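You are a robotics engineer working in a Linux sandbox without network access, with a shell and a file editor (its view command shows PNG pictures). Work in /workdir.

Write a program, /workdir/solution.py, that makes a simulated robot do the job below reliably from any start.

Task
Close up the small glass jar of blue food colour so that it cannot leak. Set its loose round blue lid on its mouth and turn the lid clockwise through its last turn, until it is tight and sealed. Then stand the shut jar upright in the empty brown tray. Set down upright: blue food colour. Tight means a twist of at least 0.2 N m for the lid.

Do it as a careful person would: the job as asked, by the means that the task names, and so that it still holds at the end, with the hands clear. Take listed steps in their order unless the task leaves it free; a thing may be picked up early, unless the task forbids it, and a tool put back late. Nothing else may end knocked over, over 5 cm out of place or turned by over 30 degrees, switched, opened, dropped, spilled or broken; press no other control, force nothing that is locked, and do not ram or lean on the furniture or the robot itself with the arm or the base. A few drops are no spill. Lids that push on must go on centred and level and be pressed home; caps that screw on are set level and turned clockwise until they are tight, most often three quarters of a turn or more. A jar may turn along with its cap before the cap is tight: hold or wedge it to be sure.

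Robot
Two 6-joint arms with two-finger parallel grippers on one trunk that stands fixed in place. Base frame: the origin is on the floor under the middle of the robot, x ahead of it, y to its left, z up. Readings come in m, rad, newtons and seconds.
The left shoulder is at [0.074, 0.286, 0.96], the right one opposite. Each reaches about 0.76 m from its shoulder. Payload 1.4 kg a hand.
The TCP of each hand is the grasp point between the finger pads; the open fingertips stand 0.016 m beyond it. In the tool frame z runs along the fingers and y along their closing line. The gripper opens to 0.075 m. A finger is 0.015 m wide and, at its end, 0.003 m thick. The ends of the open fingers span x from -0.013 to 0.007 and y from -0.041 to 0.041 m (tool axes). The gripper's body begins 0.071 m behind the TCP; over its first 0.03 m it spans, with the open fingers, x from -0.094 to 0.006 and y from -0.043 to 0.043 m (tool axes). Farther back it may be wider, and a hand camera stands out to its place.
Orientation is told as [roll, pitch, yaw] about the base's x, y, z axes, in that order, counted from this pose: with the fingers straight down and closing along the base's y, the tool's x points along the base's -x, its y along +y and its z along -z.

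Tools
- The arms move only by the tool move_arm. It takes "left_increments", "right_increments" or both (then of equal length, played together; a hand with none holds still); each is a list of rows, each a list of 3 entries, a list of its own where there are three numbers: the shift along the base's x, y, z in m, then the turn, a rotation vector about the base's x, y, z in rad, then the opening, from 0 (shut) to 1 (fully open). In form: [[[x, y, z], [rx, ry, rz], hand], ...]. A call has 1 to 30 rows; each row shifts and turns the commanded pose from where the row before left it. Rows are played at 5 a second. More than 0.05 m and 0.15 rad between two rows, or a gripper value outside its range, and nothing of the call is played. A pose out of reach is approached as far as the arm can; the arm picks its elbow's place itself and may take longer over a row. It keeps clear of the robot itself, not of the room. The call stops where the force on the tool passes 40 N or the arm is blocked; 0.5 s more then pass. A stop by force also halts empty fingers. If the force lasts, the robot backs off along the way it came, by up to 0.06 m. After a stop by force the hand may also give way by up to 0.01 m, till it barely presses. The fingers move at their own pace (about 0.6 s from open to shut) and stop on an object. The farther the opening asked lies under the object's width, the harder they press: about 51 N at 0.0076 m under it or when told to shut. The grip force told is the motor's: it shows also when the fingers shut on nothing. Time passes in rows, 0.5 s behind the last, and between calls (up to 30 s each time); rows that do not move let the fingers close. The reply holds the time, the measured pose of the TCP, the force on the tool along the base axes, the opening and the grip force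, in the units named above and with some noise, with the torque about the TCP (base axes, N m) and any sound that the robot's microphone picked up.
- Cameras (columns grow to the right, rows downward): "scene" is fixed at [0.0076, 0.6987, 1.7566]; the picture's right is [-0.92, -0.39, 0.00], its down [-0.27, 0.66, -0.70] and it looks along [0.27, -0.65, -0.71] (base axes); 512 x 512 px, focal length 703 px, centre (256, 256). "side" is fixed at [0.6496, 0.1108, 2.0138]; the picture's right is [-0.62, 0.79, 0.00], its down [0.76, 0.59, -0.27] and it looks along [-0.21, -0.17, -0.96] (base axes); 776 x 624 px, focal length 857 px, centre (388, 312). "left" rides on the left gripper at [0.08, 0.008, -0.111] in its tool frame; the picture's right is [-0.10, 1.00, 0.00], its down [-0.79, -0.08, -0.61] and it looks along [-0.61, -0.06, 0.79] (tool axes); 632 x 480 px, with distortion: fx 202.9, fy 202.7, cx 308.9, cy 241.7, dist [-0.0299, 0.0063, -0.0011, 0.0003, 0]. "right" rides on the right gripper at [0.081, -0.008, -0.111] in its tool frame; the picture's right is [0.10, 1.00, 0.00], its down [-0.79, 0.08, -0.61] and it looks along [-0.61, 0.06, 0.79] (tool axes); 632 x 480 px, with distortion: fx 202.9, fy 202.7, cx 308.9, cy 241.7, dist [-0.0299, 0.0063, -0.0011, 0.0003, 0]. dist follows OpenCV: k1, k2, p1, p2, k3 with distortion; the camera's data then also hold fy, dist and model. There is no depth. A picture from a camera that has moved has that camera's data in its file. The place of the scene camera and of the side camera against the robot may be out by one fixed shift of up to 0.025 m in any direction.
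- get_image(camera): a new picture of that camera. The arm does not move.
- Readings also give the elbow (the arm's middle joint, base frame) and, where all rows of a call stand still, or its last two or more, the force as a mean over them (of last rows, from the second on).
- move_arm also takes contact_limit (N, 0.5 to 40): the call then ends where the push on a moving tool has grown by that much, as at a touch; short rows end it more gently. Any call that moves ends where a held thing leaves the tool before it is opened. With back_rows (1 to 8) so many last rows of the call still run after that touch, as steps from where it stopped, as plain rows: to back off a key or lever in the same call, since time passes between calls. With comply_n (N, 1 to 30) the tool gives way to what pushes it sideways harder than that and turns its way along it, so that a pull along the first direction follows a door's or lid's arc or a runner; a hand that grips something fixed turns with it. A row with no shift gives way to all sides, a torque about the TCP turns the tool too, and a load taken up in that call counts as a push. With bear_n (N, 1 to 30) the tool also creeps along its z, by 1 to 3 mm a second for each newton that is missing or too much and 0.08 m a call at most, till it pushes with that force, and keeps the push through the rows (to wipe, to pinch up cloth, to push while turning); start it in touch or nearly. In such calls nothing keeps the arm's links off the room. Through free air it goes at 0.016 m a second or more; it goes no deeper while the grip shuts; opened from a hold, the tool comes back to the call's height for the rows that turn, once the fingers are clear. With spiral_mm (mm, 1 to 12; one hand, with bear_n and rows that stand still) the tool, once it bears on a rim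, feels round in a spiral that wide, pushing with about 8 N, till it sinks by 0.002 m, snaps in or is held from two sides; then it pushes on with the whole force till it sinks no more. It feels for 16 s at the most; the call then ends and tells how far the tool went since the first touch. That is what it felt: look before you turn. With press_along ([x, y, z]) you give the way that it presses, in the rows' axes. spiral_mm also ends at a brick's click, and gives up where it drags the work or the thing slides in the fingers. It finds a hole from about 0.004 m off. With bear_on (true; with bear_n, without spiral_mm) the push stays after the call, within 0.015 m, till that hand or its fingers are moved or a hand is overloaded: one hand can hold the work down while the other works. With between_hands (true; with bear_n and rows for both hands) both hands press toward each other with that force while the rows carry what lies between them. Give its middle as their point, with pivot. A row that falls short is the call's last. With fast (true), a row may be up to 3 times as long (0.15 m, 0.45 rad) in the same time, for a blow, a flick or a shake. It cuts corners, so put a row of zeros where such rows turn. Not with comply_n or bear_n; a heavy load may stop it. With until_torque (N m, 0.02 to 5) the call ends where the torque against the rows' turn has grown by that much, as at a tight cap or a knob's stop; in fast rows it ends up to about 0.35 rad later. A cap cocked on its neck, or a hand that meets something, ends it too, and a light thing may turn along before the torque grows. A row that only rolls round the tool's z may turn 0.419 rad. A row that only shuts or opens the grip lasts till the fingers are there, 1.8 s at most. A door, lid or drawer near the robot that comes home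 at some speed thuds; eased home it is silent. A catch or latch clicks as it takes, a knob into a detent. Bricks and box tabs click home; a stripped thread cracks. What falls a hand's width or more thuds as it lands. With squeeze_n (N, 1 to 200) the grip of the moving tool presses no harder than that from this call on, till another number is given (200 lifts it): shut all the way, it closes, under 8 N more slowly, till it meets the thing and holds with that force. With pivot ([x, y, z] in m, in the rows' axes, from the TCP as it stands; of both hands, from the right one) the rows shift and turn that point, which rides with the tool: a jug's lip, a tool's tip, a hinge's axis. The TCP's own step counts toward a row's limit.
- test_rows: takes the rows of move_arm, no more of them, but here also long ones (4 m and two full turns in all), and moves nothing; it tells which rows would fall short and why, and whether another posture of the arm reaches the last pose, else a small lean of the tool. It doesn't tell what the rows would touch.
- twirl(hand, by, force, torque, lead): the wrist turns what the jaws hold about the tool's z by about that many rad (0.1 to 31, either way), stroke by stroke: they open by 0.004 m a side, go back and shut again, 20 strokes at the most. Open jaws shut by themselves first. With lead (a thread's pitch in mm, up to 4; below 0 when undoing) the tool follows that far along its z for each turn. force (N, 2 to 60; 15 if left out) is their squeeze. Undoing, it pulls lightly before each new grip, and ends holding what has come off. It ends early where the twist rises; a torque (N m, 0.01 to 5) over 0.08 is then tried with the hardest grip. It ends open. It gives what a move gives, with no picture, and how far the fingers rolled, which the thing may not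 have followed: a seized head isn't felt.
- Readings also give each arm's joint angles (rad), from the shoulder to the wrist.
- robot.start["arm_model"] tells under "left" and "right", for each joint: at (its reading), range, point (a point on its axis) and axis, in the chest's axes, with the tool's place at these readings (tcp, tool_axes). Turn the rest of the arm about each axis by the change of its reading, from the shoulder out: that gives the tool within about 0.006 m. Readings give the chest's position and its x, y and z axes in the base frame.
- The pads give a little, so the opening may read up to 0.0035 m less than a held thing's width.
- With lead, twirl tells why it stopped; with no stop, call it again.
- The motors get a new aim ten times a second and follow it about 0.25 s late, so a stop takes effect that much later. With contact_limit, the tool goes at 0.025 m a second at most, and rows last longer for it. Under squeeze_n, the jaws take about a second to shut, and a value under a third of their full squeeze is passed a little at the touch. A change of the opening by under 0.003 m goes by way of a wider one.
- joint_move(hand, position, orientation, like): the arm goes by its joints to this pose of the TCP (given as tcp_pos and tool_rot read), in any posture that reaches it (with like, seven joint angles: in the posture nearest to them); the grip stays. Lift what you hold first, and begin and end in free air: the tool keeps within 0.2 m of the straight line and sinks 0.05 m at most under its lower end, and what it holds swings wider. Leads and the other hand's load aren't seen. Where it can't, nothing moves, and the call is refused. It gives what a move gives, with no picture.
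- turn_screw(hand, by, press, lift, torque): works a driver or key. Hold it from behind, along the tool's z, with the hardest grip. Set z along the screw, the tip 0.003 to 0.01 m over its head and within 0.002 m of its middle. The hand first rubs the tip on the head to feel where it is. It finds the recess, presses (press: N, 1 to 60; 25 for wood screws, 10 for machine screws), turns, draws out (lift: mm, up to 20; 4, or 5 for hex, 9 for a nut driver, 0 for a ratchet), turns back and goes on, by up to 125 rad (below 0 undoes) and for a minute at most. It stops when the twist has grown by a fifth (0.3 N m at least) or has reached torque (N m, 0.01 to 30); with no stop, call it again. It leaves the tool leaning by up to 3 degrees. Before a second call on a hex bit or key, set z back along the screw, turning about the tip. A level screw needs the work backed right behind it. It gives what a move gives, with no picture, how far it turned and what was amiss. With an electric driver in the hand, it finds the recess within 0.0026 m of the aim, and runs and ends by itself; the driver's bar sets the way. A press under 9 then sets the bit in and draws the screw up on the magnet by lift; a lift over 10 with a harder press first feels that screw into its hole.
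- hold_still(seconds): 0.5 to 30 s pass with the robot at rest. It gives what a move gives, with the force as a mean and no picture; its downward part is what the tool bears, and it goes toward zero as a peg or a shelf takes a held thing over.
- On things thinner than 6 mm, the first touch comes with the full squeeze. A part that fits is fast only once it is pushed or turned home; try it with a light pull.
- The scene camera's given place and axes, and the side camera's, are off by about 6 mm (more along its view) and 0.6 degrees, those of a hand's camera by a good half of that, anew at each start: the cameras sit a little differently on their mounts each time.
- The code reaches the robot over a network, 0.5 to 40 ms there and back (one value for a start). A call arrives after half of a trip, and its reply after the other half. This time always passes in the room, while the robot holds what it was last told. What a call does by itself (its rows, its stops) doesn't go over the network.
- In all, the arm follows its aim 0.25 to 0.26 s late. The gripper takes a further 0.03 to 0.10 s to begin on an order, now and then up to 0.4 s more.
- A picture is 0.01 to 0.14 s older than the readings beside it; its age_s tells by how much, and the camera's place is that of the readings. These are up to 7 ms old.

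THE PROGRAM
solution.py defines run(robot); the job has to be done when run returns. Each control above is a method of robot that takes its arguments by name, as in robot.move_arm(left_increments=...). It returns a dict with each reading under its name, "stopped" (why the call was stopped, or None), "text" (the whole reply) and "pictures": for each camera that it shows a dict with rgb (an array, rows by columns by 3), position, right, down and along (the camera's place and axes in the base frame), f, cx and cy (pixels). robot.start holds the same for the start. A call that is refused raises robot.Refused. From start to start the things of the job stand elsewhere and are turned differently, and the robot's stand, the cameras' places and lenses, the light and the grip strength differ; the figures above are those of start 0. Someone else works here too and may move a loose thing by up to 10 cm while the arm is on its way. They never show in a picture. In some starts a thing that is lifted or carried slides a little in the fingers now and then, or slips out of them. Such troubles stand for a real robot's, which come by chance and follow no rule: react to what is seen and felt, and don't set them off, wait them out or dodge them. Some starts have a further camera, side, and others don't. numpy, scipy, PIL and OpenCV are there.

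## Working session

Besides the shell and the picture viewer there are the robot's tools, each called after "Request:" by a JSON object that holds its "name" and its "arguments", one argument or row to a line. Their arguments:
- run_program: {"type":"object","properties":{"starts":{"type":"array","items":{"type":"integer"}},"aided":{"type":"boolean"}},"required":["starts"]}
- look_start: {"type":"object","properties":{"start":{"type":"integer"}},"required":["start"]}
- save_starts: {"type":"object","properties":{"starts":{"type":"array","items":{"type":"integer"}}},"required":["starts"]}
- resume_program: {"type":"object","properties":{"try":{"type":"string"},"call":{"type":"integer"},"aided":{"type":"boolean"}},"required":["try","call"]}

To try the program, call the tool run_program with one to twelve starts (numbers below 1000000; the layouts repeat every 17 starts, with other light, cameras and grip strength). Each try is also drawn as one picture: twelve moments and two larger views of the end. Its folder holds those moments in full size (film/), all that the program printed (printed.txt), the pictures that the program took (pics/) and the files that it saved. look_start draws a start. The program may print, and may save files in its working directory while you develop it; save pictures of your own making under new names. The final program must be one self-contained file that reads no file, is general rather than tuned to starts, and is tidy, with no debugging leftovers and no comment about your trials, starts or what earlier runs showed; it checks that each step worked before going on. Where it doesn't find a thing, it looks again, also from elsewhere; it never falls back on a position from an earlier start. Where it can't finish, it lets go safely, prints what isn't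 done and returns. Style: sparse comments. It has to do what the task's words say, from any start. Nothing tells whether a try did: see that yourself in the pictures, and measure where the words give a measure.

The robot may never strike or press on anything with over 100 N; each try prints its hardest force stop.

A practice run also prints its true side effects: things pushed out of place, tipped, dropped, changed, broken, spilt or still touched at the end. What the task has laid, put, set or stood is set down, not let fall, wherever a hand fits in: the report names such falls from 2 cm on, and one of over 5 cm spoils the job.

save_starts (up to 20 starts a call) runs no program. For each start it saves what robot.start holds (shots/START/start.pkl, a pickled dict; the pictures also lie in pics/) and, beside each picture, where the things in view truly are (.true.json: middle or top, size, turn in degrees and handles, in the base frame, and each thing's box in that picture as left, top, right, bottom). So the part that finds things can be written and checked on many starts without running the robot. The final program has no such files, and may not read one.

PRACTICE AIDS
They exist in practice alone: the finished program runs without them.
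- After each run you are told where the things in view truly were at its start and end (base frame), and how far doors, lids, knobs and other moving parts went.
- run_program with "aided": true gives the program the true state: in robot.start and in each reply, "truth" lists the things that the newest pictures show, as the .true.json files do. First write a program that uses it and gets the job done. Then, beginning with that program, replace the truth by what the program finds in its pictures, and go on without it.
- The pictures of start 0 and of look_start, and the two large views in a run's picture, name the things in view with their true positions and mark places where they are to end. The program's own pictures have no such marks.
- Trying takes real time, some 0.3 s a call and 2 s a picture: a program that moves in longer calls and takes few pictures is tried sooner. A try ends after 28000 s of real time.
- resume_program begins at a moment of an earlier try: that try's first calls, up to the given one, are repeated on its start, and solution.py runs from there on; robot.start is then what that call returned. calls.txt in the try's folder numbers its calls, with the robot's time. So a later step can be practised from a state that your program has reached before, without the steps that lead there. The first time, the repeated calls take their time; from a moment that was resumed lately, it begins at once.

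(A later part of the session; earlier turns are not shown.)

View /workdir/v/end033.png

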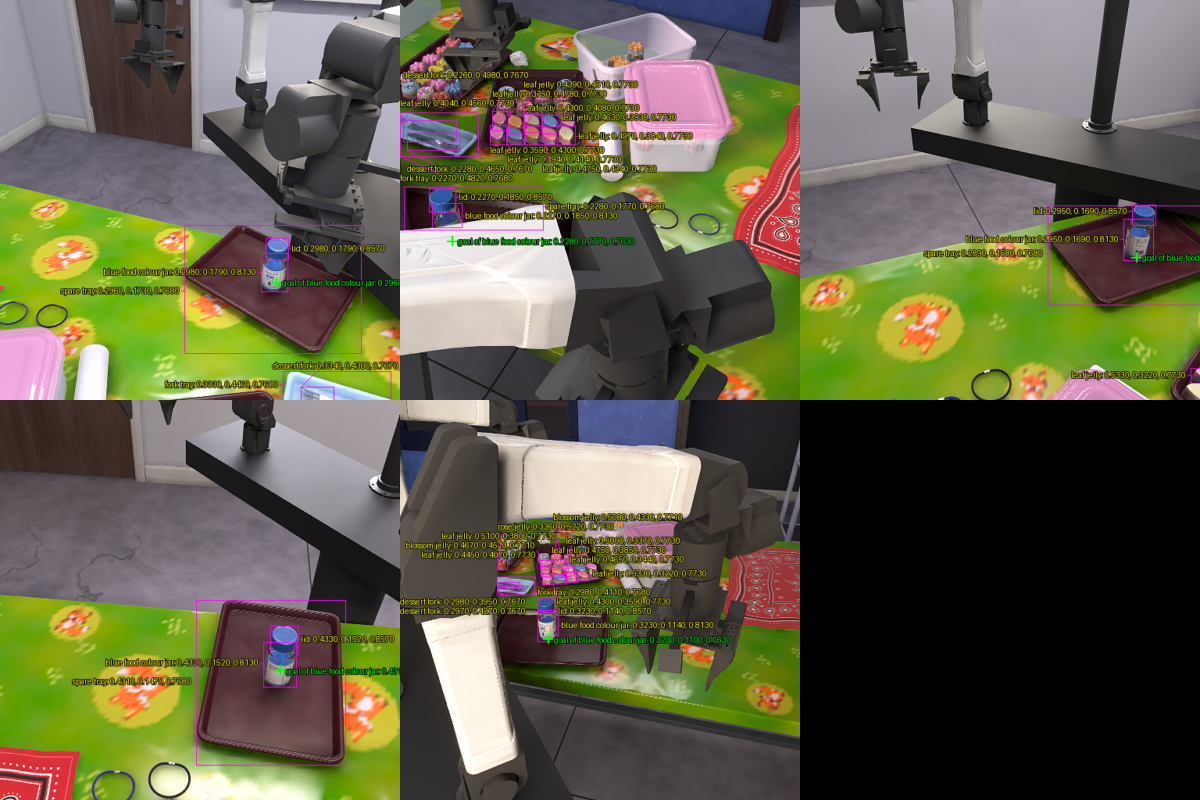

